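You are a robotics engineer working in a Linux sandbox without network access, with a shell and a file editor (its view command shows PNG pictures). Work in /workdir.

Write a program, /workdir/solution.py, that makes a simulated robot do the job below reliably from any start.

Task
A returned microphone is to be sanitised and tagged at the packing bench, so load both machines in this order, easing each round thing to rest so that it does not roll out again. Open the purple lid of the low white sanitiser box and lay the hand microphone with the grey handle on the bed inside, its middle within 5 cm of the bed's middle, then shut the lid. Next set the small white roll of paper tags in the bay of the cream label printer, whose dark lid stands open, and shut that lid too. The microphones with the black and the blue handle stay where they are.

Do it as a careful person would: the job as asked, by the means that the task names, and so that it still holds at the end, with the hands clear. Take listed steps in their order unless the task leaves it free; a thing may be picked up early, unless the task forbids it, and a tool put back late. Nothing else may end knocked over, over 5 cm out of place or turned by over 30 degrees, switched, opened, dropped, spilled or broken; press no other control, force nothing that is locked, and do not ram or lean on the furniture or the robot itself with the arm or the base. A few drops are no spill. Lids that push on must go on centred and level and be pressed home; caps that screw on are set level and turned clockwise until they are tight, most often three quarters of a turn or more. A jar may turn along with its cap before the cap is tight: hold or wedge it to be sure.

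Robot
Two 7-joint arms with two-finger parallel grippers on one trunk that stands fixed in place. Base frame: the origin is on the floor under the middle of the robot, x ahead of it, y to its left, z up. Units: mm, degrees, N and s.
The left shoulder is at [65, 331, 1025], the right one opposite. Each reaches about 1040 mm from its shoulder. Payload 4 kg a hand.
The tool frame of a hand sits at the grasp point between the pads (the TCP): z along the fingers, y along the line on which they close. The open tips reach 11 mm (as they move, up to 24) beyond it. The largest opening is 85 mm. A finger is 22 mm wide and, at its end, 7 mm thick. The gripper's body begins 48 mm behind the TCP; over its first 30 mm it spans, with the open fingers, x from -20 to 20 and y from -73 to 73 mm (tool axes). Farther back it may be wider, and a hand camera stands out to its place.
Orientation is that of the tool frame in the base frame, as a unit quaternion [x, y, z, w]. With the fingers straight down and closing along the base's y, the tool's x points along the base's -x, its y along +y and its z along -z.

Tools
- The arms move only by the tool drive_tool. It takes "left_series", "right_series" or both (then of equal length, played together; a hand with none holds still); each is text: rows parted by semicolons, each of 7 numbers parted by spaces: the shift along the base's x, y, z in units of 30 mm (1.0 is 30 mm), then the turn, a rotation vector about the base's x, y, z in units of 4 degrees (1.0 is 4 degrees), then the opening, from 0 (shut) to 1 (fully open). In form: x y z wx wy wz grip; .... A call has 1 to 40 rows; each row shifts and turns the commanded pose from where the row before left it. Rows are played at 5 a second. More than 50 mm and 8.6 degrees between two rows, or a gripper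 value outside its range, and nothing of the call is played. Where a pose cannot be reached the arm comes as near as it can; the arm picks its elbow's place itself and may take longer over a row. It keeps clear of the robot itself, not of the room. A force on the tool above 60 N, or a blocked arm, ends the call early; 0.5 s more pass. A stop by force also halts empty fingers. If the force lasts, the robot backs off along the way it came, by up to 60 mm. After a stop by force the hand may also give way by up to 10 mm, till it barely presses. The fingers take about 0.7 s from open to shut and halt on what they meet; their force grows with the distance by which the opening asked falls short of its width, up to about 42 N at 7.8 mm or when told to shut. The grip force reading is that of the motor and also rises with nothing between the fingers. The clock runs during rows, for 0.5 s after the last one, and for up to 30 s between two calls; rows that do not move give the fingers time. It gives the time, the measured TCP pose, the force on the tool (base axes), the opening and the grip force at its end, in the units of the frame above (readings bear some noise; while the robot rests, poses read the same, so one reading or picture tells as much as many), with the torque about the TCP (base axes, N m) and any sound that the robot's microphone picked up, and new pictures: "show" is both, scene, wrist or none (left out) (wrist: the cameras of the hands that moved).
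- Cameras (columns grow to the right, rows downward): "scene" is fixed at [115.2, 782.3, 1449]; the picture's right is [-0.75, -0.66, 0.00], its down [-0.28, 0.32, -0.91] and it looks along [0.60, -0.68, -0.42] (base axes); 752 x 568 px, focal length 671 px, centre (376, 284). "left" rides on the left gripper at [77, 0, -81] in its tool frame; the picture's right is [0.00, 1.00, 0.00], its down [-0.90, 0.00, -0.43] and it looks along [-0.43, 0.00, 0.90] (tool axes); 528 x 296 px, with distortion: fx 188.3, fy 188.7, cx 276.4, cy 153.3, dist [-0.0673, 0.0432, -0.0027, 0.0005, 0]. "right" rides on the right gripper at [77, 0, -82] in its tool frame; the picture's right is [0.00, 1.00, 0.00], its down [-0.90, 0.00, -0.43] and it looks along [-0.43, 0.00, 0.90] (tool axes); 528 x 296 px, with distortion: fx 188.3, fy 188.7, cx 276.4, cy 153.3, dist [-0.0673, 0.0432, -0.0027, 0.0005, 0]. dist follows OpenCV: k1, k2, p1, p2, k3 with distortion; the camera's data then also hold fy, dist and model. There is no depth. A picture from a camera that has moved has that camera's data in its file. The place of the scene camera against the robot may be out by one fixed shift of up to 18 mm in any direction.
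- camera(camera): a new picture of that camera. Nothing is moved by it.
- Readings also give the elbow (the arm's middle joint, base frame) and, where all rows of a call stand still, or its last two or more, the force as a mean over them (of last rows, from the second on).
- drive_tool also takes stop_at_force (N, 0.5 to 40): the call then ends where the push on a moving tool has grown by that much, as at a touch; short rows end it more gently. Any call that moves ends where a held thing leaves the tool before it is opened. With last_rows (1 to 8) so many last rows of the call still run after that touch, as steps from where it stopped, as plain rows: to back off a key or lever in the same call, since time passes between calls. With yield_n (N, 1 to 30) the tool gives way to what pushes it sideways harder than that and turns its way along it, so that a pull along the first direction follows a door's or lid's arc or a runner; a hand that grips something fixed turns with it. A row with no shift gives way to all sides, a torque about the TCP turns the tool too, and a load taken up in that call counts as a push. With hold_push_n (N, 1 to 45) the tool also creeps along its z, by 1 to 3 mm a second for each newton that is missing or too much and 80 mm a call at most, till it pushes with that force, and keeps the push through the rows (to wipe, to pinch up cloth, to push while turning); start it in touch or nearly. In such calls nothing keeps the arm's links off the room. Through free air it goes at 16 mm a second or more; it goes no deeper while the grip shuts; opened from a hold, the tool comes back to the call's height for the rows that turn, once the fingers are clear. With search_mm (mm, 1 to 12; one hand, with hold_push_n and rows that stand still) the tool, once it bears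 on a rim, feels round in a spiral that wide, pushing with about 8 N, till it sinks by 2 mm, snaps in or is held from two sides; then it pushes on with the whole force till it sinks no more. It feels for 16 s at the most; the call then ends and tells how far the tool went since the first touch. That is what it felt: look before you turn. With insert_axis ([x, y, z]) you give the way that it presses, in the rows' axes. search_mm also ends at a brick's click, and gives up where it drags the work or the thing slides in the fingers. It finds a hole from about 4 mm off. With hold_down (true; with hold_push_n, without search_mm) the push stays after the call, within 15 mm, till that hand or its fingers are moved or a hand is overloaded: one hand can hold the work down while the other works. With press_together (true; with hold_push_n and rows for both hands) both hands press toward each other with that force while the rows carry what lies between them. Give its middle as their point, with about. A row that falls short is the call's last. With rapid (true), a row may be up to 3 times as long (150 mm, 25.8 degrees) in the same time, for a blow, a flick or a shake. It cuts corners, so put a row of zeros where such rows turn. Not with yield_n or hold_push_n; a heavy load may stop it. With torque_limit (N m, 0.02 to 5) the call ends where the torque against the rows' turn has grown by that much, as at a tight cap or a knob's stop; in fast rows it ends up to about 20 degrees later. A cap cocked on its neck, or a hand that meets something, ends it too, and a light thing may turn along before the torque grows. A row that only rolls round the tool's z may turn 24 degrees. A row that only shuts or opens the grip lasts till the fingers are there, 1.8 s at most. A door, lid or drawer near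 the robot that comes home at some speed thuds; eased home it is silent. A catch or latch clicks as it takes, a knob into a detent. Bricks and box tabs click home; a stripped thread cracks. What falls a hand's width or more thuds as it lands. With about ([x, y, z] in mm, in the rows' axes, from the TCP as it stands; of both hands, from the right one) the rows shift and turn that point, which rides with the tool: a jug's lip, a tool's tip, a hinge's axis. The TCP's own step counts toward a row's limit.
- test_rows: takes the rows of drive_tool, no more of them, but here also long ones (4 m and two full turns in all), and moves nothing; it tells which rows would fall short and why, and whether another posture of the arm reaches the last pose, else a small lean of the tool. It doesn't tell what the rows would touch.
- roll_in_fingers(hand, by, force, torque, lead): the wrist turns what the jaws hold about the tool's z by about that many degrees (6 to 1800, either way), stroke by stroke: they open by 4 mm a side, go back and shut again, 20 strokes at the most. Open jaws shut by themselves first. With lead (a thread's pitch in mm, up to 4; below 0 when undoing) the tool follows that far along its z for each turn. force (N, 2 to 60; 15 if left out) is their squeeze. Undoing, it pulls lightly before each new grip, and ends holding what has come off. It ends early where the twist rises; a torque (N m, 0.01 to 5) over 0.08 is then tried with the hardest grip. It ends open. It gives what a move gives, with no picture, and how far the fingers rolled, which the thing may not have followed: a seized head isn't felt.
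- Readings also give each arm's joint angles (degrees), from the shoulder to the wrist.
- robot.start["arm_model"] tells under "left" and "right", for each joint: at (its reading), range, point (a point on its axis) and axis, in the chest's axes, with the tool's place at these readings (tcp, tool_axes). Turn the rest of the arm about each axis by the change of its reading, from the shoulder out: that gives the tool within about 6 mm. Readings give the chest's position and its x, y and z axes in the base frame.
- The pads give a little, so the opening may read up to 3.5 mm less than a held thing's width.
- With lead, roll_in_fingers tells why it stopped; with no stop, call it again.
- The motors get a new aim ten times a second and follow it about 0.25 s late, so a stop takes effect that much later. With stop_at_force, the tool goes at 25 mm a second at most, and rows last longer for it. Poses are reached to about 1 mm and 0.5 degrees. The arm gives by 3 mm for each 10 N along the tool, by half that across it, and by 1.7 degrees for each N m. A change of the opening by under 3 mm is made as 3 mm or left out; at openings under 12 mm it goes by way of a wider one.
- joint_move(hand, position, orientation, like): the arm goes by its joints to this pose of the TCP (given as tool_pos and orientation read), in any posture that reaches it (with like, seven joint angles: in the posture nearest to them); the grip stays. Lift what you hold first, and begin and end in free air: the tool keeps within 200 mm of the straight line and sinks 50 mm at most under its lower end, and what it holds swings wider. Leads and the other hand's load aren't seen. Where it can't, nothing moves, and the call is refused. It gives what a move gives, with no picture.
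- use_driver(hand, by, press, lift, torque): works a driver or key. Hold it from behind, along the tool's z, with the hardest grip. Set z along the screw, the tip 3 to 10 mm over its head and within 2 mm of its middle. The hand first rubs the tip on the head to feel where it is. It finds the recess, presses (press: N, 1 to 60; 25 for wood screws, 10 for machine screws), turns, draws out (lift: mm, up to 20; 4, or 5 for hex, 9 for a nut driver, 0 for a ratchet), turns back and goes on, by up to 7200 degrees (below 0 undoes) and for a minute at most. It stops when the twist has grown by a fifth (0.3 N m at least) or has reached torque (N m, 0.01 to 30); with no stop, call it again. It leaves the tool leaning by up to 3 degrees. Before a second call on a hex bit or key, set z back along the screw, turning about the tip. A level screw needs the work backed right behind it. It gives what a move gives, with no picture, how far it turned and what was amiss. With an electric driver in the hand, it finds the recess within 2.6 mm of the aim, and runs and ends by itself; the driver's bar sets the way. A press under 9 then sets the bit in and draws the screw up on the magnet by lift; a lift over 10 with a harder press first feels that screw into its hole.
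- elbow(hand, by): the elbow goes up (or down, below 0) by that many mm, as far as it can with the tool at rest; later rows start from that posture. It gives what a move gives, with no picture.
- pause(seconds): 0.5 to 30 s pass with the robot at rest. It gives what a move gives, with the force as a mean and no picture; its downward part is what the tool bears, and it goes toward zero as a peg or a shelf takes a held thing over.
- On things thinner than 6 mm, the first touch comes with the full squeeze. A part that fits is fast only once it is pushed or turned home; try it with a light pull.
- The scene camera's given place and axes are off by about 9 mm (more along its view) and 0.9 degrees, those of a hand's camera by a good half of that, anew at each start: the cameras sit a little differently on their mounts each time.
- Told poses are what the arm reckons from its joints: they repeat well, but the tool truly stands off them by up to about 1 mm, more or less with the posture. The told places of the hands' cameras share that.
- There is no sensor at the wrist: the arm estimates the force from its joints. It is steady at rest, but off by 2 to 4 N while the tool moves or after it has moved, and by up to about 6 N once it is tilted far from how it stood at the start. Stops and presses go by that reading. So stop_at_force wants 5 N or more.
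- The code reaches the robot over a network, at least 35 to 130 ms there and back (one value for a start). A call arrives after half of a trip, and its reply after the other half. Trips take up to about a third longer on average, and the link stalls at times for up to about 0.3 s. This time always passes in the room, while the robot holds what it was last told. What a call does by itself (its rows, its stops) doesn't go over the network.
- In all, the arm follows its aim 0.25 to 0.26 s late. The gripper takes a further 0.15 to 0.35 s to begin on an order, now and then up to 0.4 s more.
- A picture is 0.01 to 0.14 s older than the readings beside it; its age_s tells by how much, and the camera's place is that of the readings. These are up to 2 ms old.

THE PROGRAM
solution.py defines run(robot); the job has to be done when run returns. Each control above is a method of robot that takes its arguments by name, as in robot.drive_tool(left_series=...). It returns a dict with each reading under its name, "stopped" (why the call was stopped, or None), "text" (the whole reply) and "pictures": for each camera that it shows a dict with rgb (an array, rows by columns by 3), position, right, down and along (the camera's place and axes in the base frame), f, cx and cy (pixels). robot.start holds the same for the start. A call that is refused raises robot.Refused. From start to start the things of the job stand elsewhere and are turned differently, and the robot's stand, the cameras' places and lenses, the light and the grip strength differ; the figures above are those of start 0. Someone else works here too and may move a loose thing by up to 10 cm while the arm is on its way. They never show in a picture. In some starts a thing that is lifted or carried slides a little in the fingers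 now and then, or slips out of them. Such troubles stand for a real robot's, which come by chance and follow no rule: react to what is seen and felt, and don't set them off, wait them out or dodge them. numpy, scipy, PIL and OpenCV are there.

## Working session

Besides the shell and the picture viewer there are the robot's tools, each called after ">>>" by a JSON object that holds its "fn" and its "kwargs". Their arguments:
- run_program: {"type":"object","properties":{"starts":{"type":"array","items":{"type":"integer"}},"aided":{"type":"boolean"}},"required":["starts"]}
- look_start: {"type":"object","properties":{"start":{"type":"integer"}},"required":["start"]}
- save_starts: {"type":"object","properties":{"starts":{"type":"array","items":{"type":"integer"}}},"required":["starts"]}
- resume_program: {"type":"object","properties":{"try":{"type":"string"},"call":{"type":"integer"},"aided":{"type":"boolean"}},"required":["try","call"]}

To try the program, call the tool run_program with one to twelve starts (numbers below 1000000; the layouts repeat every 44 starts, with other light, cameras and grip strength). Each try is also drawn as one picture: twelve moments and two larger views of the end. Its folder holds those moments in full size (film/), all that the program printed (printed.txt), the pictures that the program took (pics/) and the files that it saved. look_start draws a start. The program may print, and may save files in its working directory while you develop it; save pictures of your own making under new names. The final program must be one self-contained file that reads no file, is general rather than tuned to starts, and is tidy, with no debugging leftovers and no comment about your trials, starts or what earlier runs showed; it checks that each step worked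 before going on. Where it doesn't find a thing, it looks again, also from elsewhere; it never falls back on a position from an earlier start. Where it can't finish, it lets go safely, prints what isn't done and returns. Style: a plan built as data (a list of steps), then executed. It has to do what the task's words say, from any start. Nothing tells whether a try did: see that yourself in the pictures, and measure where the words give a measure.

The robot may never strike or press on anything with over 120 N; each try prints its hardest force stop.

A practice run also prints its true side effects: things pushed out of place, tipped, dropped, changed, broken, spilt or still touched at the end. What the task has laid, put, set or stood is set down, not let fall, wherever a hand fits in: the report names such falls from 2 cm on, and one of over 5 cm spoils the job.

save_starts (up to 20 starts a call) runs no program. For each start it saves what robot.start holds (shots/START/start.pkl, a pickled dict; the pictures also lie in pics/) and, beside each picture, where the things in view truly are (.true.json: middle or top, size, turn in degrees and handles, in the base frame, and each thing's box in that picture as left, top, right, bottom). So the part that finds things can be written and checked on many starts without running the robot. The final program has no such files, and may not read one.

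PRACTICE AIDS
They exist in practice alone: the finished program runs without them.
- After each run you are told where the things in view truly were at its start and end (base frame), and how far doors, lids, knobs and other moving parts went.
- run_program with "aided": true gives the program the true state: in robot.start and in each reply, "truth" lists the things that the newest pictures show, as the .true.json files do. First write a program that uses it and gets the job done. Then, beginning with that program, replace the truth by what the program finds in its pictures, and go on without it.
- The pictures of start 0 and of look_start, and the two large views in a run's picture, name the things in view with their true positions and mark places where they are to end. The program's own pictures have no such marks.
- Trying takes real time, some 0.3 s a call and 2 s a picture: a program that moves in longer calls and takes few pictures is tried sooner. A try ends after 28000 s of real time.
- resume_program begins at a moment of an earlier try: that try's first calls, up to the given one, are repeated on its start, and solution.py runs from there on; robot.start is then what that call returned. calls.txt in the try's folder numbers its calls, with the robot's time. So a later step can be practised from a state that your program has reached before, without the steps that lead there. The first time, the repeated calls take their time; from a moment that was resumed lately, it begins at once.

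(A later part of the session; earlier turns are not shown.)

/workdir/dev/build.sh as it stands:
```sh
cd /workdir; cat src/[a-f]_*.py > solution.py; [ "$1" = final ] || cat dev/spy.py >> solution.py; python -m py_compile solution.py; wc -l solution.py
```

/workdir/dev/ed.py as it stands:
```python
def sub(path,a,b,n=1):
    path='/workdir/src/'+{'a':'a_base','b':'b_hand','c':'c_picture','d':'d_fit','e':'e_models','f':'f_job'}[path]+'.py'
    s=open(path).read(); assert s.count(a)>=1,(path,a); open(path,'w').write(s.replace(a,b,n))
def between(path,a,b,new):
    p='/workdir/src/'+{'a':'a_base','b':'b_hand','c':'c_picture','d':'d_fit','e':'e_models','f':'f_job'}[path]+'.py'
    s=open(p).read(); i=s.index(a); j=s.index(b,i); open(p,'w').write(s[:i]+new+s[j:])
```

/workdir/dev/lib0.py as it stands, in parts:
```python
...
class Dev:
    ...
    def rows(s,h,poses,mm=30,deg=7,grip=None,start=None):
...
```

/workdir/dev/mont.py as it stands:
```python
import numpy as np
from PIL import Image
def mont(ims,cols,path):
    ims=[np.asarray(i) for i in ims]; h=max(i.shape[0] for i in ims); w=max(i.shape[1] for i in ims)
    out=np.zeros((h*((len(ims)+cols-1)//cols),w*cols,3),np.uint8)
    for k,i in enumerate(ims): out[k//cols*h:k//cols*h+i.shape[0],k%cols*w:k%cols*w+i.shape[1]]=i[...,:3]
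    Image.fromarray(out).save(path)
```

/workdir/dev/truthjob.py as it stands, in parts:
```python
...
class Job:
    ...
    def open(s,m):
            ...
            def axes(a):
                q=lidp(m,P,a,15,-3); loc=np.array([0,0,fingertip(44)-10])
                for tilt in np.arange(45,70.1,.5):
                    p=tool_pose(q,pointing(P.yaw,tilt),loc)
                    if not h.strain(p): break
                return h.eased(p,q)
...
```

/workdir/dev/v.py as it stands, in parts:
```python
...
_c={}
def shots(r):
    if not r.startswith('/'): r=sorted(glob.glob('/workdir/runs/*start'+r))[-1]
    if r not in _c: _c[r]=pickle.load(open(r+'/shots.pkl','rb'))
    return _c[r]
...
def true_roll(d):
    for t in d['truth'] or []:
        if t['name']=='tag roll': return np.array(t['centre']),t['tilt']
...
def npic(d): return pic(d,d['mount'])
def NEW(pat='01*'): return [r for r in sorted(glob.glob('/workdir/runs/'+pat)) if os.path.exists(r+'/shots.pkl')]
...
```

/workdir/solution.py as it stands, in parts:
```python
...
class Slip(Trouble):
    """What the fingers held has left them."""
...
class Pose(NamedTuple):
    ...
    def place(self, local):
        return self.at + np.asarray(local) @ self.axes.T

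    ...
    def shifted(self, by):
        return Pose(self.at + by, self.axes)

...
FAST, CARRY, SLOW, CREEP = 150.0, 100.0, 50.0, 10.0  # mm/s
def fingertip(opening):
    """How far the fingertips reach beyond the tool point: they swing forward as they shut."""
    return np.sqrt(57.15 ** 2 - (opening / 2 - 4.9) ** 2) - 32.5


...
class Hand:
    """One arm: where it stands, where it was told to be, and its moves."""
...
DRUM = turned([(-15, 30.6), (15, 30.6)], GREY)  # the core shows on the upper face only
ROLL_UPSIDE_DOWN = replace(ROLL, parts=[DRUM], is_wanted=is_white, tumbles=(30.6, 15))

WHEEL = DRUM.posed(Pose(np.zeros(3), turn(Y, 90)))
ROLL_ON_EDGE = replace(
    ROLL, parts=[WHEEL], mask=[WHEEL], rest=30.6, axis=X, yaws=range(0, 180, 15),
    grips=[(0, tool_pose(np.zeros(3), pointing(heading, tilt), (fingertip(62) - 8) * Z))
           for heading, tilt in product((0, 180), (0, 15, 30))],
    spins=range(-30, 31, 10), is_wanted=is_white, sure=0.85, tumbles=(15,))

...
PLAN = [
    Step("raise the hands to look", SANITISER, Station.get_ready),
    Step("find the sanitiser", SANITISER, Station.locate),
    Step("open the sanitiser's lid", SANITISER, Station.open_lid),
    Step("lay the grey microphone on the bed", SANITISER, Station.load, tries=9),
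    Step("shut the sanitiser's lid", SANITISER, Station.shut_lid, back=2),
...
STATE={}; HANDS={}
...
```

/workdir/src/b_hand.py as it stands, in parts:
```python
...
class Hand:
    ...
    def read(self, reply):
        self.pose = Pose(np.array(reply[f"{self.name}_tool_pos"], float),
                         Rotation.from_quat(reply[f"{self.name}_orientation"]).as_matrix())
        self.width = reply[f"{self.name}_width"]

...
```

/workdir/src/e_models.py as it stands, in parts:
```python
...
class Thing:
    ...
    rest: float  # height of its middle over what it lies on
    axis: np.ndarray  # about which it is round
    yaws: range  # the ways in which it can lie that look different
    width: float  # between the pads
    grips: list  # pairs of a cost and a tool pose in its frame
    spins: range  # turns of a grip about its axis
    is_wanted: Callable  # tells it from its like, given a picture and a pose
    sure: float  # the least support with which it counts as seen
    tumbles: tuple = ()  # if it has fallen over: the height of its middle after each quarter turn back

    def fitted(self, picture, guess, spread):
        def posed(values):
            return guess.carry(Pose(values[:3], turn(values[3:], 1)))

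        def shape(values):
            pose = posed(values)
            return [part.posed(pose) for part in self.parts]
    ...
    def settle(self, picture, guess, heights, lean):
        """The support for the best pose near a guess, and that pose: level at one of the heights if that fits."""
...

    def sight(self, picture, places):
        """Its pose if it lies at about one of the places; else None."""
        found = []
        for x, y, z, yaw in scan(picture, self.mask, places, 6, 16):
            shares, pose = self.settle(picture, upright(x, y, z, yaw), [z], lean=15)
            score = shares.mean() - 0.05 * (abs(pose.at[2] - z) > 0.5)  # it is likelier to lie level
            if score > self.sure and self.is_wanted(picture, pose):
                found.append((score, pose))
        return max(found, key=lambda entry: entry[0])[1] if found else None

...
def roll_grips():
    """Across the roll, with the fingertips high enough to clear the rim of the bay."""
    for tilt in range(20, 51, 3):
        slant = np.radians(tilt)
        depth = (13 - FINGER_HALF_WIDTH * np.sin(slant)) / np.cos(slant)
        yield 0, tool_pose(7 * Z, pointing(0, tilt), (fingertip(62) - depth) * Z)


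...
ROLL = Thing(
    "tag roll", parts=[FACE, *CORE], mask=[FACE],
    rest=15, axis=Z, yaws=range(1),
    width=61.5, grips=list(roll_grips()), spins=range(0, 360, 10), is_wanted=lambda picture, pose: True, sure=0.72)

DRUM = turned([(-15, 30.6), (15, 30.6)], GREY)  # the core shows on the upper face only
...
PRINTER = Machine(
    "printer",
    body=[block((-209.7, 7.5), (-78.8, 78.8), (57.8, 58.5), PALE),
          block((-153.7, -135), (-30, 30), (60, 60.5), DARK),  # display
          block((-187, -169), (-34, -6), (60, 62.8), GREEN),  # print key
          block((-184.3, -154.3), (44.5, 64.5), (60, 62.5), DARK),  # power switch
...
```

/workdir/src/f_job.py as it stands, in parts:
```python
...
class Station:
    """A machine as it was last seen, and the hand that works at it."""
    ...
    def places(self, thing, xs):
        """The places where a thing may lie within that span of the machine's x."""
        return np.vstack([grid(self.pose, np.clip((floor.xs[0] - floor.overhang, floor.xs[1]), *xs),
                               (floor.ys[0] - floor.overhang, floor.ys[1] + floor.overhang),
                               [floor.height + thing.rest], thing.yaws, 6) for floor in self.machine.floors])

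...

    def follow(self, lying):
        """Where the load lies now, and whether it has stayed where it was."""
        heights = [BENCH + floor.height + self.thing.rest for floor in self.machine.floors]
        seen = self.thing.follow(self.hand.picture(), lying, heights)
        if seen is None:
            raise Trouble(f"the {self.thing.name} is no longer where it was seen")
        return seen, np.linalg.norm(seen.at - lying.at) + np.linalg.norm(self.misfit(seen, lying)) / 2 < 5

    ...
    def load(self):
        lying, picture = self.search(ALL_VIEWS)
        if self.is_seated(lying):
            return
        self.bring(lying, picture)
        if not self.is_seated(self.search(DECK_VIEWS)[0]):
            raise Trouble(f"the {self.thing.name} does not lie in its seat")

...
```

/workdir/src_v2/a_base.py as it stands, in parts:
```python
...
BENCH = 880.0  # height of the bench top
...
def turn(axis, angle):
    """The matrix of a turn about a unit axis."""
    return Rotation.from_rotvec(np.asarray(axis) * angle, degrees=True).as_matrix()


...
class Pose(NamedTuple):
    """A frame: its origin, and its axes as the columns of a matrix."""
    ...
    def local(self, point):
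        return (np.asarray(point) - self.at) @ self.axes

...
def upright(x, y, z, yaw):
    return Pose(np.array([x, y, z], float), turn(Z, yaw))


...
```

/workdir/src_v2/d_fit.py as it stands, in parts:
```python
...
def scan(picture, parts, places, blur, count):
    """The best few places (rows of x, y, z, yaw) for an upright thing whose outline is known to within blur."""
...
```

>>> {"fn": "resume_program", "kwargs": {"try": "022_start2060", "call": 110, "aided": true}}

```text
start 2060: the program ran to its end; ended at 713 s after 242 calls; force stops 0; side effects: none; picture: runs/023_start2060/film.png
truly, at the start (base frame, mm): microphone sanitiser lid middle [911.0, -331.0, 966.0], turned to -0.0 degrees (shut 0.0, open 100.0); hand microphone middle [749.0, -149.0, 902.0], turned -133.0 degrees; tag roll middle [381.0, -433.0, 895.0], turned 74.0 degrees; label printer roll bay top [545.0, -728.0, 942.0], turned -135.0 degrees; label printer lid middle [606.0, -789.0, 992.0], turned to 100.0 degrees (shut 0.0, open 100.0); field recorder record key middle [510.0, -375.0, 917.0], slid to -0.0 (shut 0.0, open 3.0); battery pack middle [417.0, -290.0, 890.0], turned -125.0 degrees; hand microphone middle [651.0, -41.0, 902.0], turned -125.0 degrees; label printer power switch middle [499.0, -604.0, 944.0], turned to -7.0 degrees (shut -7.0, open 7.0); battery pack middle [495.0, -212.0, 890.0], turned -135.0 degrees; label printer print key middle [439.0, -650.0, 942.0], slid to -0.0 (shut 0.0, open 3.0); field recorder  switch middle [551.0, -324.0, 919.0], turned to -7.0 degrees (shut -7.0, open 7.0); field recorder battery lid middle [604.0, -430.0, 936.0], turned to -0.0 degrees (shut 0.0, open 100.0); uncrimped badge middle [170.0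, -551.0, 883.0], turned -135.0 degrees; field recorder middle [586.0, -414.0, 904.0], turned -131.0 degrees; hand microphone middle [708.0, -84.0, 902.0], turned -130.0 degrees
truly, at the end (base frame, mm): microphone sanitiser lid middle [912.0, -331.0, 966.0], turned to -0.0 degrees (shut 0.0, open 100.0); microphone sanitiser bed top [912.0, -332.0, 920.0], turned -135.0 degrees; label printer roll bay top [545.0, -728.0, 942.0], turned -135.0 degrees; label printer lid middle [543.0, -726.0, 971.0], turned to -0.0 degrees (shut 0.0, open 100.0); battery pack middle [417.0, -290.0, 890.0], turned -125.0 degrees; field recorder  switch middle [551.0, -324.0, 919.0], turned to -7.0 degrees (shut -7.0, open 7.0); battery pack middle [495.0, -212.0, 890.0], turned -135.0 degrees; field recorder record key middle [510.0, -375.0, 917.0], slid to -0.0 (shut 0.0, open 3.0); field recorder battery lid middle [604.0, -430.0, 936.0], turned to -0.0 degrees (shut 0.0, open 100.0); field recorder middle [586.0, -414.0, 904.0], turned -131.0 degrees; hand microphone middle [651.0, -41.0, 902.0], turned -125.0 degrees; hand microphone middle [708.0, -84.0, 902.0], turned -130.0 degrees; label printer power switch middle [499.0, -604.0, 944.0], turned to -7.0 degrees (shut -7.0, open 7.0)
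truly, parts that move: microphone sanitiser lid turns from 0 (shut) to 100 (open) degrees: -0 at the start, -0 to 97.7 on the way, -0 at the end; label printer lid turns from 0 (shut) to 100 (open) degrees: 100 at the start, -0 to 100 on the way, -0 at the end; field recorder record key slides from 0 (shut) to 3 (open) mm: -0 at the start, -0 to -0 on the way, -0 at the end; label printer power switch turns from -7 (shut) to 7 (open) degrees: -7 at the start, -7 to -7 on the way, -7 at the end; label printer print key slides from 0 (shut) to 3 (open) mm: -0 at the start, -0 to -0 on the way, -0 at the end; field recorder  switch turns from -7 (shut) to 7 (open) degrees: -7 at the start, -7 to -7 on the way, -7 at the end; field recorder battery lid turns from 0 (shut) to 100 (open) degrees: -0 at the start, -0 to -0 on the way, -0 at the end; badge press lever turns from -42 (shut) to 0 (open) degrees: -42 at the start, -42 to -42 on the way, -42 at the end
Could not see that the tag roll lies the right way up: it slipped out of the right hand.
Could not set the tag roll in the bay: it slipped out of the right hand.
Could not set the tag roll in the bay: it slipped out of the right hand.
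Both machines are loaded and shut.
```

```bash
cd /workdir; grep -v "^#.* pic\|spot" runs/023_start2060/log.txt | cut -c1-190 | sed -n 8,175p
```

```text
   measure printer 0.93 579.0 -762.5 -44.8 100.6 ERR -1.0 0.5 0.2 0.6 cpu 1.3
#19 t264 rd right_load.search p 271.5 -458.0 1129.8 F -1 2 0 w 84.8 0 j 9 -29 11 116 23 74 -46 el -138 -367 1394  
   sight None true [([440.0, -548.0, 909.0], 37.0, 32)] T0 cpu 1.0 | 0.39(499 -385 896) 0.38(433 -545 915) 0.36(412 -592 893) 0.34(256 -323 895)
#22 t268 rd right_load.search p 469.4 -654.3 1066.9 F -2 1 1 w 84.8 0 j 3 12 48 100 -11 42 3 el 152 -332 1435  
   sight None true [([440.0, -548.0, 909.0], 37.0, 32)] T0 cpu 1.1 | 0.34(439 -551 908) 0.33(530 -711 966) 0.29(443 -561 921) 0.28(294 -835 895)
#25 t273 rd right_load.search p 435.9 -620.9 1066.3 F -1 2 2 w 84.8 0 j 10 -4 40 128 67 15 -74 el 35 -342 1445  
   sight None true [([440.0, -548.0, 909.0], 37.0, 32)] T0 cpu 1.0 | 0.30(299 -838 895) 0.30(532 -709 957) 0.28(437 -553 917) 0.28(564 -769 895)
#28 t279 rd right_load.search p 453.9 -681.5 1075.1 F 0 -0 2 w 84.8 0 j 84 -50 90 75 34 81 43 el 40 -648 1300  
   sight None true [([440.0, -548.0, 909.0], 37.0, 32)] T0 cpu 1.1 | 0.50(487 -589 899) 0.35(438 -550 909) 0.32(442 -561 921) 0.25(442 -570 941)
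#31 t286 rd right_load.search p 497.2 -638.3 1075.7 F 1 3 1 w 84.8 0 j 138 -33 145 66 42 92 -105 el 242 -469 1378  
   sight None true [([440.0, -548.0, 909.0], 37.0, 32)] T0 cpu 1.2 | 0.45(490 -587 895) 0.38(443 -553 908) 0.37(487 -616 965) 0.32(532 -708 967)
#34 t293 rd right_load.search p 298.8 -520.0 1100.5 F 0 0 1 w 84.8 0 j 76 15 153 112 -32 80 89 el 104 -229 1431  
   sight None true [([440.0, -548.0, 909.0], 37.0, 32)] T0 cpu 1.2 | 0.43(511 -372 895) 0.34(434 -546 916) 0.31(304 -830 899) 0.26(485 -403 895)
#37 t300 rd right_load.search p 333.5 -482.9 1100.2 F 1 1 -2 w 84.8 0 j 50 57 136 106 -35 91 -11 el 303 -71 1250  
   sight None true [([440.0, -548.0, 909.0], 37.0, 32)] T0 cpu 1.1 | 0.34(428 -544 921) 0.32(501 -597 892) 0.26(422 -625 961) 0.26(275 -720 895)
   sight at 438.3 -546.8 907.8 yaw -44 tilt 31 ERR -2.1 -0.3 -1.2 yaw 0 true tilt 32 T2 cpu 1.0 | 1.00(438 -547 908) 0.55(429 -544 921) 0.47(504 -383 891) 0.43(411 -595 896)
   grip hold 2.5 -1.5 15.0 take lean 25 hd 145 cost 9.0 put lean 20 hd 80 cost 3.4 cpu 0.1
#40 t309 rd right_load.bring.take p 440.6 -505.7 1039.2 F 1 4 -1 w 84.8 0 j 6 38 47 69 -9 103 139 el 321 -308 1354  
#41 t311 rd right_load.bring.take p 477.0 -541.6 989.3 F -0 2 1 w 80.8 0 j 0 46 46 63 -13 101 140 el 367 -335 1313  
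   follow 1.00 moved 2.2 at 439.6 -547.3 909.4 yaw -45 tilt 31 ERR -0.8 0.3 0.4 yaw 0 true tilt 32
#44 t315 rd bring.take.reach p 446.0 -545.3 923.0 F 1 3 2 w 80.8 0 j 2 47 45 76 -14 88 142 el 371 -329 1308  
   follow 1.00 moved 1.9 at 439.3 -547.9 907.7 yaw -45 tilt 33 ERR -0.6 -0.5 -1.3 yaw 0 true tilt 32
#47 t318 rd take.clasp.grip p 446.1 -545.3 923.4 F 1 3 2 w 61.5 24 j 2 47 45 76 -14 88 142 el 371 -329 1309  
#48 t320 rd right_load.bring.put p 446.0 -545.2 1005.1 F 1 3 -0 w 61.5 24 j 1 42 46 67 -11 100 142 el 348 -334 1332  
#49 t324 rd right_load.bring.put p 299.7 -490.8 1004.6 F -1 2 1 w 61.5 24 j 29 -12 75 121 -10 60 86 el -6 -378 1438  
   follow 1.00 moved 6.1 at 302.2 -487.9 981.5 yaw -114 tilt 4 ERR 1.6 -1.3 -2.5 yaw 0 true tilt 1
#52 t329 rd right_load.bring.put p 297.7 -491.3 935.7 F -2 2 2 w 61.5 24 j 54 -17 104 130 -9 44 92 el 1 -435 1428  
#53 t332 rd right_load.bring.put p 297.9 -492.6 918.0 F 1 2 2 w 61.5 24 j 59 -20 108 132 -6 40 90 el -0 -458 1422 stopped in row 11 (right hand): the force on the tool changed by as much as 
#54 t333 rd put.let_go.grip p 297.9 -492.6 918.0 F 1 2 2 w 71.6 0 j 59 -20 108 132 -6 40 90 el -0 -458 1422  
#55 t334 rd bring.put.let_go p 281.5 -503.5 964.1 F 0 -0 1 w 71.6 0 j 42 -14 96 126 -11 53 96 el -6 -405 1434  
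#56 t336 rd right_load.tumble p 264.6 -525.1 967.8 F -1 0 2 w 80.8 0 j 46 -50 108 118 -6 62 110 el -149 -568 1302  
#57 t340 rd right_load.tumble.reach p 292.7 -495.9 903.6 F -2 1 3 w 80.8 0 j 54 -56 114 126 -3 47 111 el -133 -617 1266  
#58 t341 rd tumble.clasp.grip p 292.7 -496.0 903.8 F -2 0 3 w 62.1 24 j 54 -56 114 126 -3 47 111 el -133 -616 1266  
#59 t346 rd right_load.tumble p 307.0 -481.9 930.9 F 2 2 1 w 62.1 24 j 137 -30 130 116 43 81 16 el 220 -459 1392  
#60 t348 rd right_load.tumble p 307.4 -482.0 923.9 F 0 2 1 w 62.1 24 j 137 -30 131 117 43 80 15 el 225 -460 1390 stopped in row 6 (right hand): the force on the tool changed by as much as  
#61 t349 rd right_load.tumble.grip p 307.4 -482.0 923.9 F 0 2 1 w 81.3 0 j 137 -30 131 117 43 80 15 el 225 -460 1390  
#62 t354 rd right_load.tumble.reach p 292.9 -495.8 920.6 F -0 2 3 w 81.3 0 j 50 -62 103 126 8 49 96 el -166 -620 1230  
#63 t355 rd tumble.clasp.grip p 293.0 -495.9 920.7 F -1 2 4 w 61.5 24 j 50 -62 103 126 8 49 96 el -165 -621 1230  
#64 t360 rd right_load.tumble p 307.5 -482.1 916.2 F -1 1 -2 w 61.5 23 j 136 -32 129 117 45 80 13 el 231 -470 1383  
#65 t362 rd right_load.tumble p 307.2 -482.3 906.8 F 1 2 1 w 61.5 24 j 137 -34 129 118 46 80 11 el 238 -475 1378 stopped in row 7 (right hand): the force on the tool changed by as much as  
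#66 t363 rd right_load.tumble.grip p 307.2 -482.3 906.8 F 1 3 0 w 80.8 0 j 137 -34 129 118 46 80 11 el 238 -475 1378  
#67 t364 rd tumble.let_go.grip p 307.2 -482.3 906.8 F 1 3 0 w 85.2 0 j 137 -34 129 118 46 80 11 el 238 -475 1378  
#68 t366 rd right_load.tumble.let_go p 327.2 -461.2 947.6 F 2 2 0 w 85.2 0 j 138 -31 126 112 41 87 14 el 231 -461 1387  
#69 t370 rd right_load.search p 271.9 -456.8 1130.0 F -1 2 0 w 85.2 0 j 115 32 166 115 -11 71 8 el -17 -122 1383  
   sight None true [([300.0, -489.0, 895.0], -53.0, 180)] T0 cpu 1.0 | 0.35(542 -330 895) 0.33(299 -489 895) 0.31(500 -386 895) 0.30(593 -370 898)
#72 t375 rd right_load.search p 468.2 -653.7 1065.8 F -1 1 0 w 85.2 0 j 113 -11 147 101 15 42 -18 el 105 -391 1439  
   sight None true [([300.0, -489.0, 895.0], -53.0, 180)] T0 cpu 1.0 | 0.47(774 -583 891) 0.33(287 -843 884) 0.26(775 -558 895) 0.24(417 -611 972)
#75 t379 rd right_load.search p 435.5 -620.1 1065.3 F -3 2 2 w 85.2 0 j 104 4 143 128 25 6 -30 el 67 -290 1444  
   sight None true [([300.0, -489.0, 895.0], -53.0, 180)] T0 cpu 1.0 | 0.43(431 -637 961) 0.30(777 -562 895) 0.30(299 -839 895) 0.29(700 -565 895)
#78 t385 rd right_load.search p 453.6 -680.5 1074.7 F -2 3 1 w 85.2 0 j 98 -29 141 75 -6 74 74 el 106 -526 1395  
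   sight None true [([300.0, -489.0, 895.0], -53.0, 180)] T0 cpu 1.1 | 0.37(490 -587 895) 0.28(583 -820 895) 0.25(433 -644 895) 0.20(528 -720 957)
#81 t392 rd right_load.search p 497.8 -636.8 1074.7 F -1 3 0 w 85.2 0 j 140 -33 148 66 41 91 -104 el 244 -463 1380  
   sight None true [([300.0, -489.0, 895.0], -53.0, 180)] T0 cpu 1.3 | 0.45(486 -590 899) 0.39(487 -616 966) 0.25(433 -644 895) 0.24(553 -713 895)
#84 t399 rd right_load.search p 297.9 -518.7 1099.5 F -3 1 1 w 85.2 0 j 80 14 156 113 -31 78 88 el 97 -227 1432  
   sight None true [([300.0, -489.0, 895.0], -53.0, 180)] T0 cpu 1.3 | 0.51(516 -366 895) 0.36(465 -593 953) 0.33(299 -489 895) 0.33(484 -403 895)
#87 t406 rd right_load.search p 333.2 -482.6 1099.4 F -1 1 1 w 85.2 0 j 52 55 134 106 -33 89 -14 el 289 -68 1261  
   sight None true [([300.0, -489.0, 895.0], -53.0, 180)] T0 cpu 1.1 | 0.33(299 -490 895) 0.26(396 -573 920) 0.25(411 -595 895) 0.20(274 -721 895)
   sight at 299.1 -488.8 895.0 yaw -45 tilt 0 ERR -0.7 -0.5 0.0 yaw 0 true tilt 180 T2 cpu 1.0 | 1.00(299 -489 895) 0.43(397 -581 895) 0.41(529 -357 895) 0.36(502 -385 895)
   grip hold -0.5 -2.9 15.0 take lean 20 hd 80 cost 3.4 put lean 20 hd 80 cost 3.4 cpu 0.2
#90 t414 rd right_load.bring.take p 241.4 -470.6 1031.2 F 0 1 2 w 85.2 0 j 76 13 154 122 -24 78 121 el 99 -242 1435  
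#91 t415 rd right_load.bring.take p 277.6 -504.8 981.2 F -0 3 2 w 80.4 0 j 78 0 144 123 -22 62 112 el 77 -330 1446  
   follow 1.00 moved 0.4 at 299.1 -489.3 895.0 yaw -45 tilt 0 ERR -0.4 -0.8 0.0 yaw 0 true tilt 180
#94 t420 rd bring.take.reach p 297.6 -491.1 911.0 F -1 2 1 w 80.4 0 j 86 -10 141 132 -20 43 106 el 72 -401 1440  
   follow 1.00 moved 0.5 at 299.4 -489.7 895.0 yaw -45 tilt 0 ERR 0.1 -0.9 0.0 yaw 0 true tilt 180
#97 t422 rd take.clasp.grip p 297.5 -491.4 911.4 F -2 2 2 w 62.1 24 j 86 -10 141 132 -20 43 106 el 72 -401 1440  
#98 t424 rd right_load.bring.put p 297.6 -491.8 968.9 F -0 1 2 w 49.1 0 j 80 -1 140 125 -22 58 107 el 76 -337 1446 stopped in row 7 (right hand): the held thing left the tool; the commanded 
Could not see that the tag roll lies the right way up: it slipped out of the right hand.
#99 t425 ld withdraw p 419.8 249.3 1199.9 F 2 -1 1 w 85.2 0 j 4 -27 -15 120 19 35 -32 el -132 351 1399  
#100 t426 lj withdraw.unwind p 420.0 250.3 1199.8 F 1 1 0 w 85.2 0 j 5 -27 -15 120 18 35 -31 el -130 352 1400  
#101 t427 rd withdraw.let_go.grip p 297.7 -491.9 968.7 F -0 1 2 w 59.2 0 j 80 -1 140 125 -22 58 107 el 75 -339 1446  
#102 t429 rd withdraw.let_go p 283.7 -501.1 1016.4 F -0 2 2 w 59.2 0 j 76 4 142 119 -23 70 111 el 85 -301 1444  
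#103 t432 rd withdraw p 419.4 -250.3 1199.6 F -0 2 2 w 59.2 0 j 88 58 163 121 -68 93 62 el 90 26 1248  
#104 t443 rj withdraw.unwind p 420.8 -250.7 1199.9 F -1 2 0 w 59.2 0 j 5 -27 -15 120 19 35 -32 el -129 -353 1400  
#105 t445 rd right_load.search p 270.3 -456.9 1129.0 F -1 1 2 w 85.2 0 j -7 -27 4 115 16 71 -36 el -132 -311 1399  
   sight None true [([303.0, -492.0, 895.0], -50.0, 180)] T0 cpu 1.0 | 0.42(511 -372 895) 0.38(240 -339 913) 0.33(302 -492 895) 0.33(411 -595 895)
#108 t451 rd right_load.search p 467.7 -653.1 1066.1 F -2 2 0 w 85.2 0 j -13 10 27 100 -2 41 -5 el 132 -353 1439  
   sight None true [([303.0, -492.0, 895.0], -50.0, 180)] T0 cpu 1.2 | 0.37(744 -523 895) 0.33(529 -710 969) 0.29(418 -612 976) 0.27(296 -836 895)
#111 t456 rd right_load.search p 434.3 -619.2 1064.7 F -1 2 -0 w 85.2 0 j -9 -3 21 128 65 13 -74 el 39 -332 1445  
   sight None true [([303.0, -492.0, 895.0], -50.0, 180)] T0 cpu 1.3 | 0.38(786 -564 895) 0.34(434 -637 954) 0.31(568 -728 896) 0.30(299 -839 895)
#114 t463 rd right_load.search p 452.2 -680.6 1074.1 F -1 2 2 w 85.2 0 j -33 28 38 75 -42 86 98 el 224 -446 1395  
   sight None true [([303.0, -492.0, 895.0], -50.0, 180)] T0 cpu 1.4 | 0.48(490 -587 895) 0.34(484 -620 966) 0.26(434 -643 895) 0.23(529 -722 957)
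#117 t470 rd right_load.search p 496.0 -636.9 1073.9 F -1 2 0 w 85.2 0 j 14 48 85 67 -28 88 -58 el 373 -265 1299  
   sight None true [([303.0, -492.0, 895.0], -50.0, 180)] T0 cpu 1.2 | 0.48(490 -588 895) 0.45(487 -616 967) 0.33(559 -721 895) 0.26(642 -764 895)
#120 t477 rd right_load.search p 296.5 -518.8 1098.6 F -1 1 2 w 85.2 0 j 35 -38 50 113 21 69 17 el -143 -480 1362  
   sight None true [([303.0, -492.0, 895.0], -50.0, 180)] T0 cpu 1.3 | 0.47(511 -372 895) 0.33(304 -832 899) 0.33(302 -492 895) 0.33(408 -593 895)
#123 t483 rd right_load.search p 331.7 -482.3 1098.6 F -1 0 1 w 85.2 0 j 9 -4 13 106 26 80 -96 el 35 -339 1445  
   sight None true [([303.0, -492.0, 895.0], -50.0, 180)] T0 cpu 1.1 | 0.45(587 -486 892) 0.33(303 -492 895) 0.29(463 -592 957) 0.24(393 -572 921)
   sight at 302.4 -491.7 895.0 yaw -45 tilt 0 ERR -0.6 -0.2 0.0 yaw 0 true tilt 180 T2 cpu 0.9 | 1.00(302 -492 895) 0.48(410 -592 895) 0.44(515 -372 890) 0.43(388 -578 937)
   grip hold -1.5 2.5 15.0 take lean 20 hd -60 cost 3.4 put lean 20 hd 80 cost 3.4 cpu 0.1
#126 t488 rd right_load.bring.take p 272.0 -428.0 1030.2 F 1 2 -0 w 85.2 0 j 10 -7 8 120 21 74 -114 el 9 -345 1442  
#127 t490 rd right_load.bring.take p 308.4 -463.9 980.1 F -1 2 1 w 80.4 0 j 6 2 13 122 22 61 -109 el 74 -334 1445  
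   follow 1.00 moved 0.8 at 301.7 -492.1 895.0 yaw -45 tilt 0 ERR -0.8 -1.0 0.0 yaw 0 true tilt 180
#130 t494 rd bring.take.reach p 300.5 -488.4 909.8 F -0 3 2 w 80.4 0 j 2 9 16 131 26 44 -110 el 129 -333 1440  
   follow 1.00 moved 0.3 at 301.7 -491.8 895.0 yaw -45 tilt 0 ERR -1.1 -0.8 0.0 yaw 0 true tilt 180
#133 t497 rd take.clasp.grip p 300.9 -488.4 910.3 F -0 3 3 w 61.5 24 j 2 9 16 131 26 44 -110 el 129 -333 1440  
#134 t500 rd right_load.bring.put p 300.6 -488.4 1005.1 F 1 3 1 w 61.5 24 j 3 -1 15 119 22 64 -103 el 54 -336 1446  
#135 t507 rd right_load.bring.put p 297.2 -490.1 1004.6 F 0 4 1 w 61.5 23 j 45 -31 72 121 14 60 56 el -82 -487 1389  
   follow 1.00 moved 5.9 at 299.6 -488.2 983.6 yaw 95 tilt 1 ERR -0.1 0.5 0.6 yaw 0 true tilt 179
#138 t511 rd right_load.bring.put p 299.2 -490.2 933.7 F -2 2 1 w 61.5 24 j 55 -33 86 130 20 46 56 el -59 -518 1382  
#139 t514 rd right_load.bring.put p 299.4 -490.1 916.7 F -2 3 3 w 61.5 23 j 58 -33 90 132 22 42 55 el -50 -527 1380 stopped in row 11 (right hand): the force on the tool changed by as much a
#140 t515 rd put.let_go.grip p 299.5 -490.1 916.8 F -2 3 4 w 71.6 0 j 58 -33 90 132 22 42 55 el -50 -527 1380  
#141 t517 rd bring.put.let_go p 284.4 -500.0 964.1 F -0 3 3 w 71.6 0 j 47 -34 79 126 18 53 58 el -87 -503 1379  
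#142 t519 rd right_load.tumble p 263.7 -525.3 967.4 F -0 1 2 w 80.8 0 j 44 -71 86 119 17 64 78 el -215 -613 1171  
#143 t522 rd right_load.tumble.reach p 292.0 -496.4 904.2 F -1 2 3 w 80.8 0 j 49 -74 95 126 24 51 78 el -193 -643 1148  
#144 t523 rd tumble.clasp.grip p 292.2 -496.7 904.4 F 1 2 3 w 62.1 24 j 50 -74 95 126 24 52 78 el -191 -645 1147  
#145 t529 rd right_load.tumble p 306.9 -482.0 931.3 F 0 3 -1 w 62.1 23 j 133 -32 124 116 44 84 13 el 220 -477 1385  
#146 t530 rd right_load.tumble p 307.0 -482.1 925.2 F 0 3 0 w 62.1 24 j 134 -33 125 117 45 83 12 el 224 -481 1382 stopped in row 6 (right hand): the force on the tool changed by as much as  
#147 t532 rd right_load.tumble.grip p 307.0 -482.1 925.2 F 0 3 -0 w 81.3 0 j 134 -33 125 117 45 83 12 el 224 -481 1382  
#148 t536 rd right_load.tumble.reach p 292.3 -496.7 919.3 F -2 1 2 w 81.3 0 j 49 -73 92 126 23 53 76 el -194 -641 1151  
#149 t537 rd tumble.clasp.grip p 292.3 -496.7 919.4 F -2 2 3 w 61.5 24 j 49 -73 92 126 23 53 76 el -194 -641 1151  
#150 t542 rd right_load.tumble p 306.5 -482.6 915.1 F 0 5 1 w 61.5 24 j 134 -34 125 118 46 82 10 el 233 -484 1376  
#151 t544 rd right_load.tumble p 306.3 -482.5 907.0 F 2 4 2 w 61.5 24 j 135 -35 126 118 47 82 9 el 239 -488 1371 stopped in row 7 (right hand): the force on the tool changed by as much as  
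#152 t546 rd right_load.tumble.grip p 306.2 -482.4 907.0 F 2 3 1 w 80.8 0 j 135 -35 126 118 47 82 9 el 239 -488 1371  
#153 t547 rd tumble.let_go.grip p 306.2 -482.5 907.0 F 2 4 1 w 85.2 0 j 135 -35 126 118 47 82 9 el 239 -488 1371  
#154 t548 rd right_load.tumble.let_go p 326.7 -462.3 948.1 F 1 2 1 w 85.2 0 j 136 -33 122 112 43 89 12 el 233 -473 1381  
#155 t552 rd right_load.search p 270.7 -457.6 1130.6 F -0 2 2 w 85.2 0 j 112 32 166 116 -12 71 11 el -7 -113 1379  
   sight at 299.0 -487.8 895.0 yaw -45 tilt 0 ERR -1.6 0.2 0.0 yaw 0 true tilt 0 T0 cpu 1.1 | 1.00(299 -488 895) 0.37(527 -351 895) 0.33(593 -370 896) 0.33(450 -577 957)
#158 t555 rd load.search p 271.4 -457.5 1129.3 F -1 2 2 w 85.2 0 j 112 32 165 116 -12 71 11 el -7 -114 1380  
   sight at 299.0 -487.9 895.0 yaw -45 tilt 0 ERR -1.5 0.1 0.0 yaw 0 true tilt 0 T0 cpu 1.0 | 1.00(299 -488 895) 0.42(240 -339 914) 0.41(527 -350 895) 0.38(498 -387 895)
   grip hold -0.0 -4.1 15.3 take lean 26 hd 90 cost 4.2 put lean 26 hd 0 cost 2.7 cpu 0.1
#161 t561 rd load.bring.take p 237.7 -478.0 1028.7 F -1 2 2 w 85.2 0 j 90 4 167 120 -23 80 130 el 78 -300 1445  
#162 t562 rd load.bring.take p 273.8 -513.9 978.3 F 1 2 1 w 80.4 0 j 78 -8 146 120 -22 66 124 el 66 -384 1442  
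   follow 1.00 1.00 1.00 moved 0.8 at 299.3 -488.6 895.0 yaw -45 tilt 0 ERR -0.8 -0.2 0.0 yaw 0 true tilt 0
#165 t568 rd bring.take.reach p 296.6 -492.4 910.9 F -0 2 2 w 80.4 0 j 83 -16 142 129 -21 48 120 el 63 -443 1430  
   follow 1.00 1.00 1.00 moved 0.5 at 299.8 -488.5 895.0 yaw -45 tilt 0 ERR -0.5 0.2 -0.0 yaw 0 true tilt 0
#168 t571 rd take.clasp.grip p 296.6 -491.2 911.0 F -0 2 1 w 61.5 24 j 83 -16 142 129 -21 48 120 el 63 -442 1431  
#169 t573 rd load.bring.put p 296.6 -491.6 1006.4 F -2 2 1 w 61.5 24 j 76 -3 140 118 -24 70 120 el 72 -351 1445  
#170 t575 rd load.bring.put p 337.9 -529.8 1006.3 F -1 3 1 w 49.1 0 j 86 -6 142 114 -20 62 92 el 74 -369 1444 stopped in row 5 (right hand): the held thing left the tool; the commanded  {'he
Could not set the tag roll in the bay: it slipped out of the right hand.
#171 t575 ld withdraw p 420.0 250.0 1199.8 F 1 -0 -0 w 85.2 0 j 5 -27 -15 120 18 35 -31 el -130 351 1400  
#172 t576 lj withdraw.unwind p 420.0 250.0 1199.8 F 1 -0 -0 w 85.2 0 j 5 -27 -15 120 18 35 -31 el -130 351 1400  
#173 t577 rd withdraw.let_go.grip p 338.1 -529.9 1006.3 F -0 3 0 w 59.2 0 j 86 -6 142 114 -20 62 92 el 74 -369 1444  
#174 t579 rd withdraw.let_go p 321.9 -538.9 1052.9 F -0 3 -0 w 59.2 0 j 81 -2 142 108 -21 73 95 el 75 -343 1445  
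#175 t582 rd withdraw p 420.0 -249.6 1200.8 F -0 2 2 w 59.2 0 j 91 57 162 121 -68 90 61 el 74 24 1253  
#176 t593 rj withdraw.unwind p 419.7 -249.9 1199.9 F -2 0 2 w 59.2 0 j 6 -27 -14 120 20 36 -32 el -129 -354 1400  
#177 t596 rd right_load.search p 270.6 -457.7 1128.5 F -0 3 1 w 85.2 0 j -7 -27 5 115 16 71 -35 el -132 -312 1399  
   sight at 319.9 -505.4 895.0 yaw -45 tilt 0 ERR -1.9 -1.1 0.0 yaw 0 true tilt 0 T0 cpu 1.0 | 1.00(320 -505 895) 0.40(502 -382 890) 0.33(240 -338 911) 0.29(452 -578 955)
#180 t599 rd load.search p 272.0 -457.7 1128.9 F -0 2 -1 w 85.2 0 j -7 -27 4 115 16 71 -36 el -131 -311 1400  
   sight at 319.9 -505.5 895.0 yaw -45 tilt 0 ERR -1.8 -1.1 0.0 yaw 0 true tilt 0 T0 cpu 1.0 | 1.00(320 -505 895) 0.46(503 -382 890) 0.40(240 -340 912) 0.31(527 -351 895)
   grip hold -1.4 3.8 15.3 take lean 26 hd -70 cost 4.2 put lean 26 hd 0 cost 2.7 cpu 0.1
#183 t604 rd load.bring.take p 300.1 -437.4 1027.2 F 0 2 2 w 85.2 0 j -18 3 -22 114 24 78 -127 el 78 -342 1445  
#184 t605 rd load.bring.take p 335.6 -472.0 977.3 F -1 4 1 w 81.3 0 j -20 12 -19 114 30 69 -128 el 138 -364 1437  
   follow 1.00 1.00 1.00 moved 0.4 at 319.9 -505.8 895.0 yaw -45 tilt 0 ERR -1.6 -1.4 -0.0 yaw 0 true tilt 0
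#187 t610 rd bring.take.reach p 321.9 -502.2 909.5 F -0 3 2 w 81.3 0 j -21 18 -15 123 36 56 -133 el 176 -381 1426  
   follow 1.00 1.00 1.00 moved 0.4 at 319.8 -506.3 895.0 yaw -45 tilt 0 ERR -1.4 -1.7 -0.0 yaw 0 true tilt 0
#190 t612 rd take.clasp.grip p 322.1 -502.2 910.1 F 0 3 3 w 61.5 23 j -21 18 -15 123 36 56 -133 el 175 -381 1426  
#191 t614 rd load.bring.put p 321.7 -502.6 993.9 F -1 2 -0 w 49.1 0 j -23 9 -16 114 29 69 -121 el 115 -359 1441 stopped in row 9 (right hand): the held thing left the tool; the commanded  
Could not set the tag roll in the bay: it slipped out of the right hand.
#192 t615 ld withdraw p 420.0 249.9 1199.9 F 3 2 -2 w 85.2 0 j 5 -27 -15 120 18 35 -31 el -130 351 1400  
#193 t616 lj withdraw.unwind p 420.0 249.9 1199.9 F 3 2 -2 w 85.2 0 j 5 -27 -15 120 18 35 -31 el -130 351 1400  
#194 t617 rd withdraw.let_go.grip p 321.7 -502.5 993.9 F -1 4 -0 w 59.2 0 j -23 9 -16 114 29 69 -121 el 115 -359 1441  
#195 t619 rd withdraw.let_go p 330.2 -482.5 1039.1 F -1 1 1 w 59.2 0 j -20 6 -17 108 27 78 -119 el 100 -351 1443  
#196 t624 rd withdraw p 418.2 -250.4 1201.2 F 0 1 2 w 59.2 0 j 3 -27 -15 120 16 35 -29 el -134 -346 1398  
#197 t624 rj withdraw.unwind p 420.0 -249.9 1199.8 F -2 2 3 w 59.2 0 j 5 -27 -15 120 19 35 -31 el -130 -352 1399  
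#198 t627 rd right_load.search p 271.2 -458.2 1128.9 F -2 2 2 w 85.2 0 j -7 -27 4 115 16 71 -36 el -131 -312 1399  
   sight at 317.9 -504.3 895.0 yaw -45 tilt 0 ERR -1.2 -0.3 0.0 yaw 0 true tilt 0 T0 cpu 1.0 | 1.00(318 -504 895) 0.40(498 -387 895) 0.30(256 -323 895) 0.29(452 -578 956)
#201 t630 rd load.search p 271.2 -458.1 1129.0 F -1 3 3 w 85.2 0 j -7 -27 4 115 16 71 -36 el -130 -312 1400  
   sight at 317.9 -504.4 895.0 yaw -45 tilt 0 ERR -1.2 -0.3 0.0 yaw 0 true tilt 0 T0 cpu 1.0 | 1.00(318 -504 895) 0.46(501 -383 893) 0.37(596 -369 895) 0.35(240 -338 911)
   grip hold 0.7 -4.0 15.3 take lean 26 hd 100 cost 4.4 put lean 26 hd 0 cost 2.7 cpu 0.1
#204 t636 rd load.bring.take p 262.3 -499.2 1028.1 F -1 2 1 w 85.2 0 j 51 -48 69 114 20 77 66 el -128 -573 1312  
#205 t637 rd load.bring.take p 297.5 -534.7 977.8 F -1 0 2 w 81.3 0 j 60 -51 81 113 27 71 67 el -91 -618 1292  
   follow 1.00 1.00 1.00 moved 0.7 at 318.2 -505.0 895.0 yaw -45 tilt 0 ERR -0.5 -0.5 -0.0 yaw 0 true tilt 0
#208 t642 rd bring.take.reach p 316.3 -508.0 910.3 F -1 2 1 w 81.3 0 j 67 -54 89 122 34 58 62 el -61 -642 1280  
   follow 1.00 1.00 1.00 moved 0.6 at 318.8 -505.0 895.0 yaw -45 tilt 0 ERR -0.1 -0.1 -0.0 yaw 0 true tilt 0
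#211 t644 rd take.clasp.grip p 316.3 -508.3 910.7 F -1 2 2 w 62.1 24 j 67 -54 89 122 34 58 62 el -62 -642 1280  
#212 t647 rd load.bring.put p 316.5 -508.2 1005.5 F -1 2 0 w 62.1 24 j 62 -48 77 112 24 71 63 el -75 -608 1311  
#213 t653 rd load.bring.put p 542.3 -724.1 1005.1 F -2 3 -2 w 62.1 24 j 114 -33 137 85 37 48 -31 el 165 -528 1381  
   follow 0.75 1.00 1.00 moved 1.5 at 544.2 -728.7 989.9 yaw -145 tilt 3 ERR 1.0 0.1 -0.1 yaw 0 true tilt 0
```

```bash
cd /workdir; python - <<'EOF'
exec(open('dev/ed.py').read())
between('e','    def sight(','    def follow(','''    def best_of(self, picture, guesses):
        """The best of the poses that fit near the guesses; None if none does."""
        found = []
        for guess in guesses:
            shares, pose = self.settle(picture, guess, guess.at[2:], lean=15)
            score = shares.mean() - 0.05 * (abs(pose.at[2] - guess.at[2]) > 0.5)  # it is likelier to lie level
            if score > self.sure and self.is_wanted(picture, pose):
                found.append((score, pose))
        return max(found, key=lambda entry: entry[0])[1] if found else None

    def sight(self, picture, places):
        """Its pose if it lies at about one of the places, level or leaning on something; else None."""
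        level = [upright(*place) for place in scan(picture, self.mask, places, 6, 16)]
        leaning = (Pose(pose.at, pose.axes @ turn(axis, 28)) for pose, axis in product(level[:5], self.leans))
        return self.best_of(picture, level) or self.best_of(picture, leaning)

''')
sub('e','''    tumbles: tuple = ()''','''    leans: tuple = ()  # the axes about which it may lean steeply
    tumbles: tuple = ()''')
sub('e','''    width=61.5, grips=list(roll_grips()), spins=range(0, 360, 10), is_wanted=lambda picture, pose: True, sure=0.72)''',
'''    width=61.5, grips=list(roll_grips()), spins=range(0, 360, 10),
    is_wanted=lambda picture, pose: True, sure=0.72, leans=(X, Y, -X, -Y))''')
EOF
cat > dev/leantest.py <<'EOF'
from v import *
import collections
part=int(sys.argv[1]); rows=[]; k=0
for r in NEW('0[12]*'):
    S=shots(r)
    for i,d in enumerate(S):
        if d['machine']!='printer' or not d['station'] or not ('search' in d['tag'] or d['tag'].endswith('look')) or not d['truth']: continue
        t=true_roll(d)
        if t is None and not (i%4==0): continue
        if t is not None and t[1]<8 and i%6: continue
        k+=1
        if k%2!=part: continue
        p=npic(d); s=Station(PRINTER,[]); s.pose=upright(*d['station'][0],d['station'][1])
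        ahead=s.pose.local(p.eye.at+p.eye.axes[:,2]*(BENCH+55-p.eye.at[2])/p.eye.axes[2,2])[0]
        pl=s.places(ROLL,(ahead-150,ahead+200))
        level=[upright(*q) for q in scan(p,ROLL.mask,pl,6,16)]
        a=ROLL.best_of(p,level); b=None
        if a is None: b=ROLL.best_of(p,(Pose(q.at,q.axes@turn(x,28)) for q,x in product(level[:5],ROLL.leans)))
        q=a or b
        tl=None if t is None else t[1]
        err=None if q is None or t is None else round(float(np.linalg.norm(q.at-t[0])),1)
        tilt=None if q is None else round(float(np.degrees(np.arccos(min(1,q.axes[2,2])))))
        rows.append((r[-13:],i,round(ahead),tl,None if t is None else s.pose.local(t[0]).round().tolist(),'level' if a else 'lean' if b else None,err,tilt))
    _c.clear()
pickle.dump(rows,open(f'lean{part}.pkl','wb'))
EOF
cd dev; time (OMP_NUM_THREADS=1 timeout 570 python leantest.py 0 & OMP_NUM_THREADS=1 timeout 570 python leantest.py 1; wait)
```

```text
Traceback (most recent call last):
Traceback (most recent call last):
  File "/workdir/dev/leantest.py", line 24, in <module>
    _c.clear()
    ^^
NameError: name '_c' is not defined
  File "/workdir/dev/leantest.py", line 24, in <module>
    _c.clear()
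    ^^
NameError: name '_c' is not defined

real	0m0.904s
user	0m1.176s
sys	0m0.232s
```

```bash
cd /workdir/dev; sed -i 's/    _c.clear()/    import v; v._c.clear()/' leantest.py; time (OMP_NUM_THREADS=1 timeout 570 python leantest.py 0 & OMP_NUM_THREADS=1 timeout 570 python leantest.py 1; wait); python - <<'EOF'
import pickle,collections
R=pickle.load(open('lean0.pkl','rb'))+pickle.load(open('lean1.pkl','rb'))
C=collections.Counter()
for r in R:
    k='absent' if r[3] is None else 'flat' if r[3]<8 else 'lean' if r[3]<70 else 'upset'
    C[k,r[5]]+=1
    if k=='lean' or r[5]=='lean' or (r[6] or 0)>12 or (k in('absent','upset') and r[5]): print(r)
print(C)
EOF
```

```text
('/015_start125', 33, -115, 8, [-154.0, -2.0, 79.0], 'level', 2.5, 0)
('/015_start125', 35, -113, 8, [-154.0, -2.0, 79.0], 'level', 2.5, 0)
('/015_start126', 31, -394, 8, [-72.0, -2.0, 81.0], None, None, None)
('023_start2060', 6, -408, 32, [-250.0, 54.0, 29.0], 'lean', 2.5, 30)
('023_start2060', 8, -114, 32, [-250.0, 54.0, 29.0], 'lean', 2.4, 32)
('023_start2060', 10, -140, 32, [-250.0, 54.0, 29.0], None, None, None)
('023_start2060', 12, -359, 32, [-250.0, 54.0, 29.0], 'lean', 2.1, 30)
('/015_start125', 32, -404, 8, [-154.0, -2.0, 79.0], None, None, None)
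('/015_start125', 34, -404, 8, [-154.0, -2.0, 79.0], None, None, None)
('/015_start126', 32, -106, 8, [-72.0, -2.0, 81.0], 'level', 4.9, 0)
('023_start2060', 5, -114, 32, [-250.0, 54.0, 29.0], 'lean', 2.2, 32)
('023_start2060', 7, -118, 32, [-250.0, 54.0, 29.0], 'lean', 5.3, 32)
('023_start2060', 9, -135, 32, [-250.0, 54.0, 29.0], 'lean', 3.7, 32)
('023_start2060', 11, -352, 32, [-250.0, 54.0, 29.0], 'lean', 2.1, 31)
Counter({('upset', None): 258, ('flat', 'level'): 25, ('flat', None): 13, ('lean', 'lean'): 7, ('lean', None): 4, ('lean', 'level'): 3})
real	6m21.042s
user	12m27.958s
sys	0m1.068s
```

```bash
cd /workdir; python - <<'EOF'
exec(open('dev/ed.py').read())
sub('e','ROLL_UPSIDE_DOWN = replace(ROLL, parts=[DRUM], is_wanted=is_white, tumbles=(30.6, 15))','ROLL_UPSIDE_DOWN = replace(ROLL, parts=[DRUM], is_wanted=is_white, leans=(), tumbles=(30.6, 15))')
sub('e','''    ROLL, parts=[WHEEL], mask=[WHEEL], rest''','''    ROLL_UPSIDE_DOWN, parts=[WHEEL], mask=[WHEEL], rest''')
sub('e','spins=range(-30, 31, 10), is_wanted=is_white, sure=0.85','spins=range(-30, 31, 10), sure=0.85')
EOF
cat > dev/inject2.py <<'EOF'


# ================= dev fault injection at the tray
_move=Hand.move
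DROPS=[]
def move(self,*poses,speed=FAST,**k):
    st=STATE.get('st')
    if self.taken_at is not None and speed==CARRY and len(poses)==2 and st.thing is ROLL and len(DROPS)<NDROPS:
        rng=np.random.default_rng(int(self.robot.start['pictures']['scene']['rgb'].sum())+len(DROPS))
        x,y=SPOT(rng); DROPS.append((x,y))
        goal=poses[-1]; mid=goal.place([0,0,fingertip(62)-3]); loc=st.pose.local(mid)
        _move(self,goal.shifted(st.pose.axes@[x-loc[0],y-loc[1],0]),speed=speed)
        self.taken_at=None; _move(self,self.aim,opening=self.width+15)
        raise Slip('INJECTED at %.0f %.0f'%(x,y))
    return _move(self,*poses,speed=speed,**k)
Hand.move=move
PLAN[:]=[PLAN[0]]+PLAN[6:]
NDROPS=3
def SPOT(rng):
    k=rng.integers(4)
    if k<3: return rng.uniform(-285,-240),rng.choice([-1,1])*rng.uniform(25,52)
    return rng.uniform(-312,-285),rng.uniform(-30,30)
EOF
sh dev/build.sh; cat dev/inject2.py >> solution.py
```

```text
1153 solution.py
```

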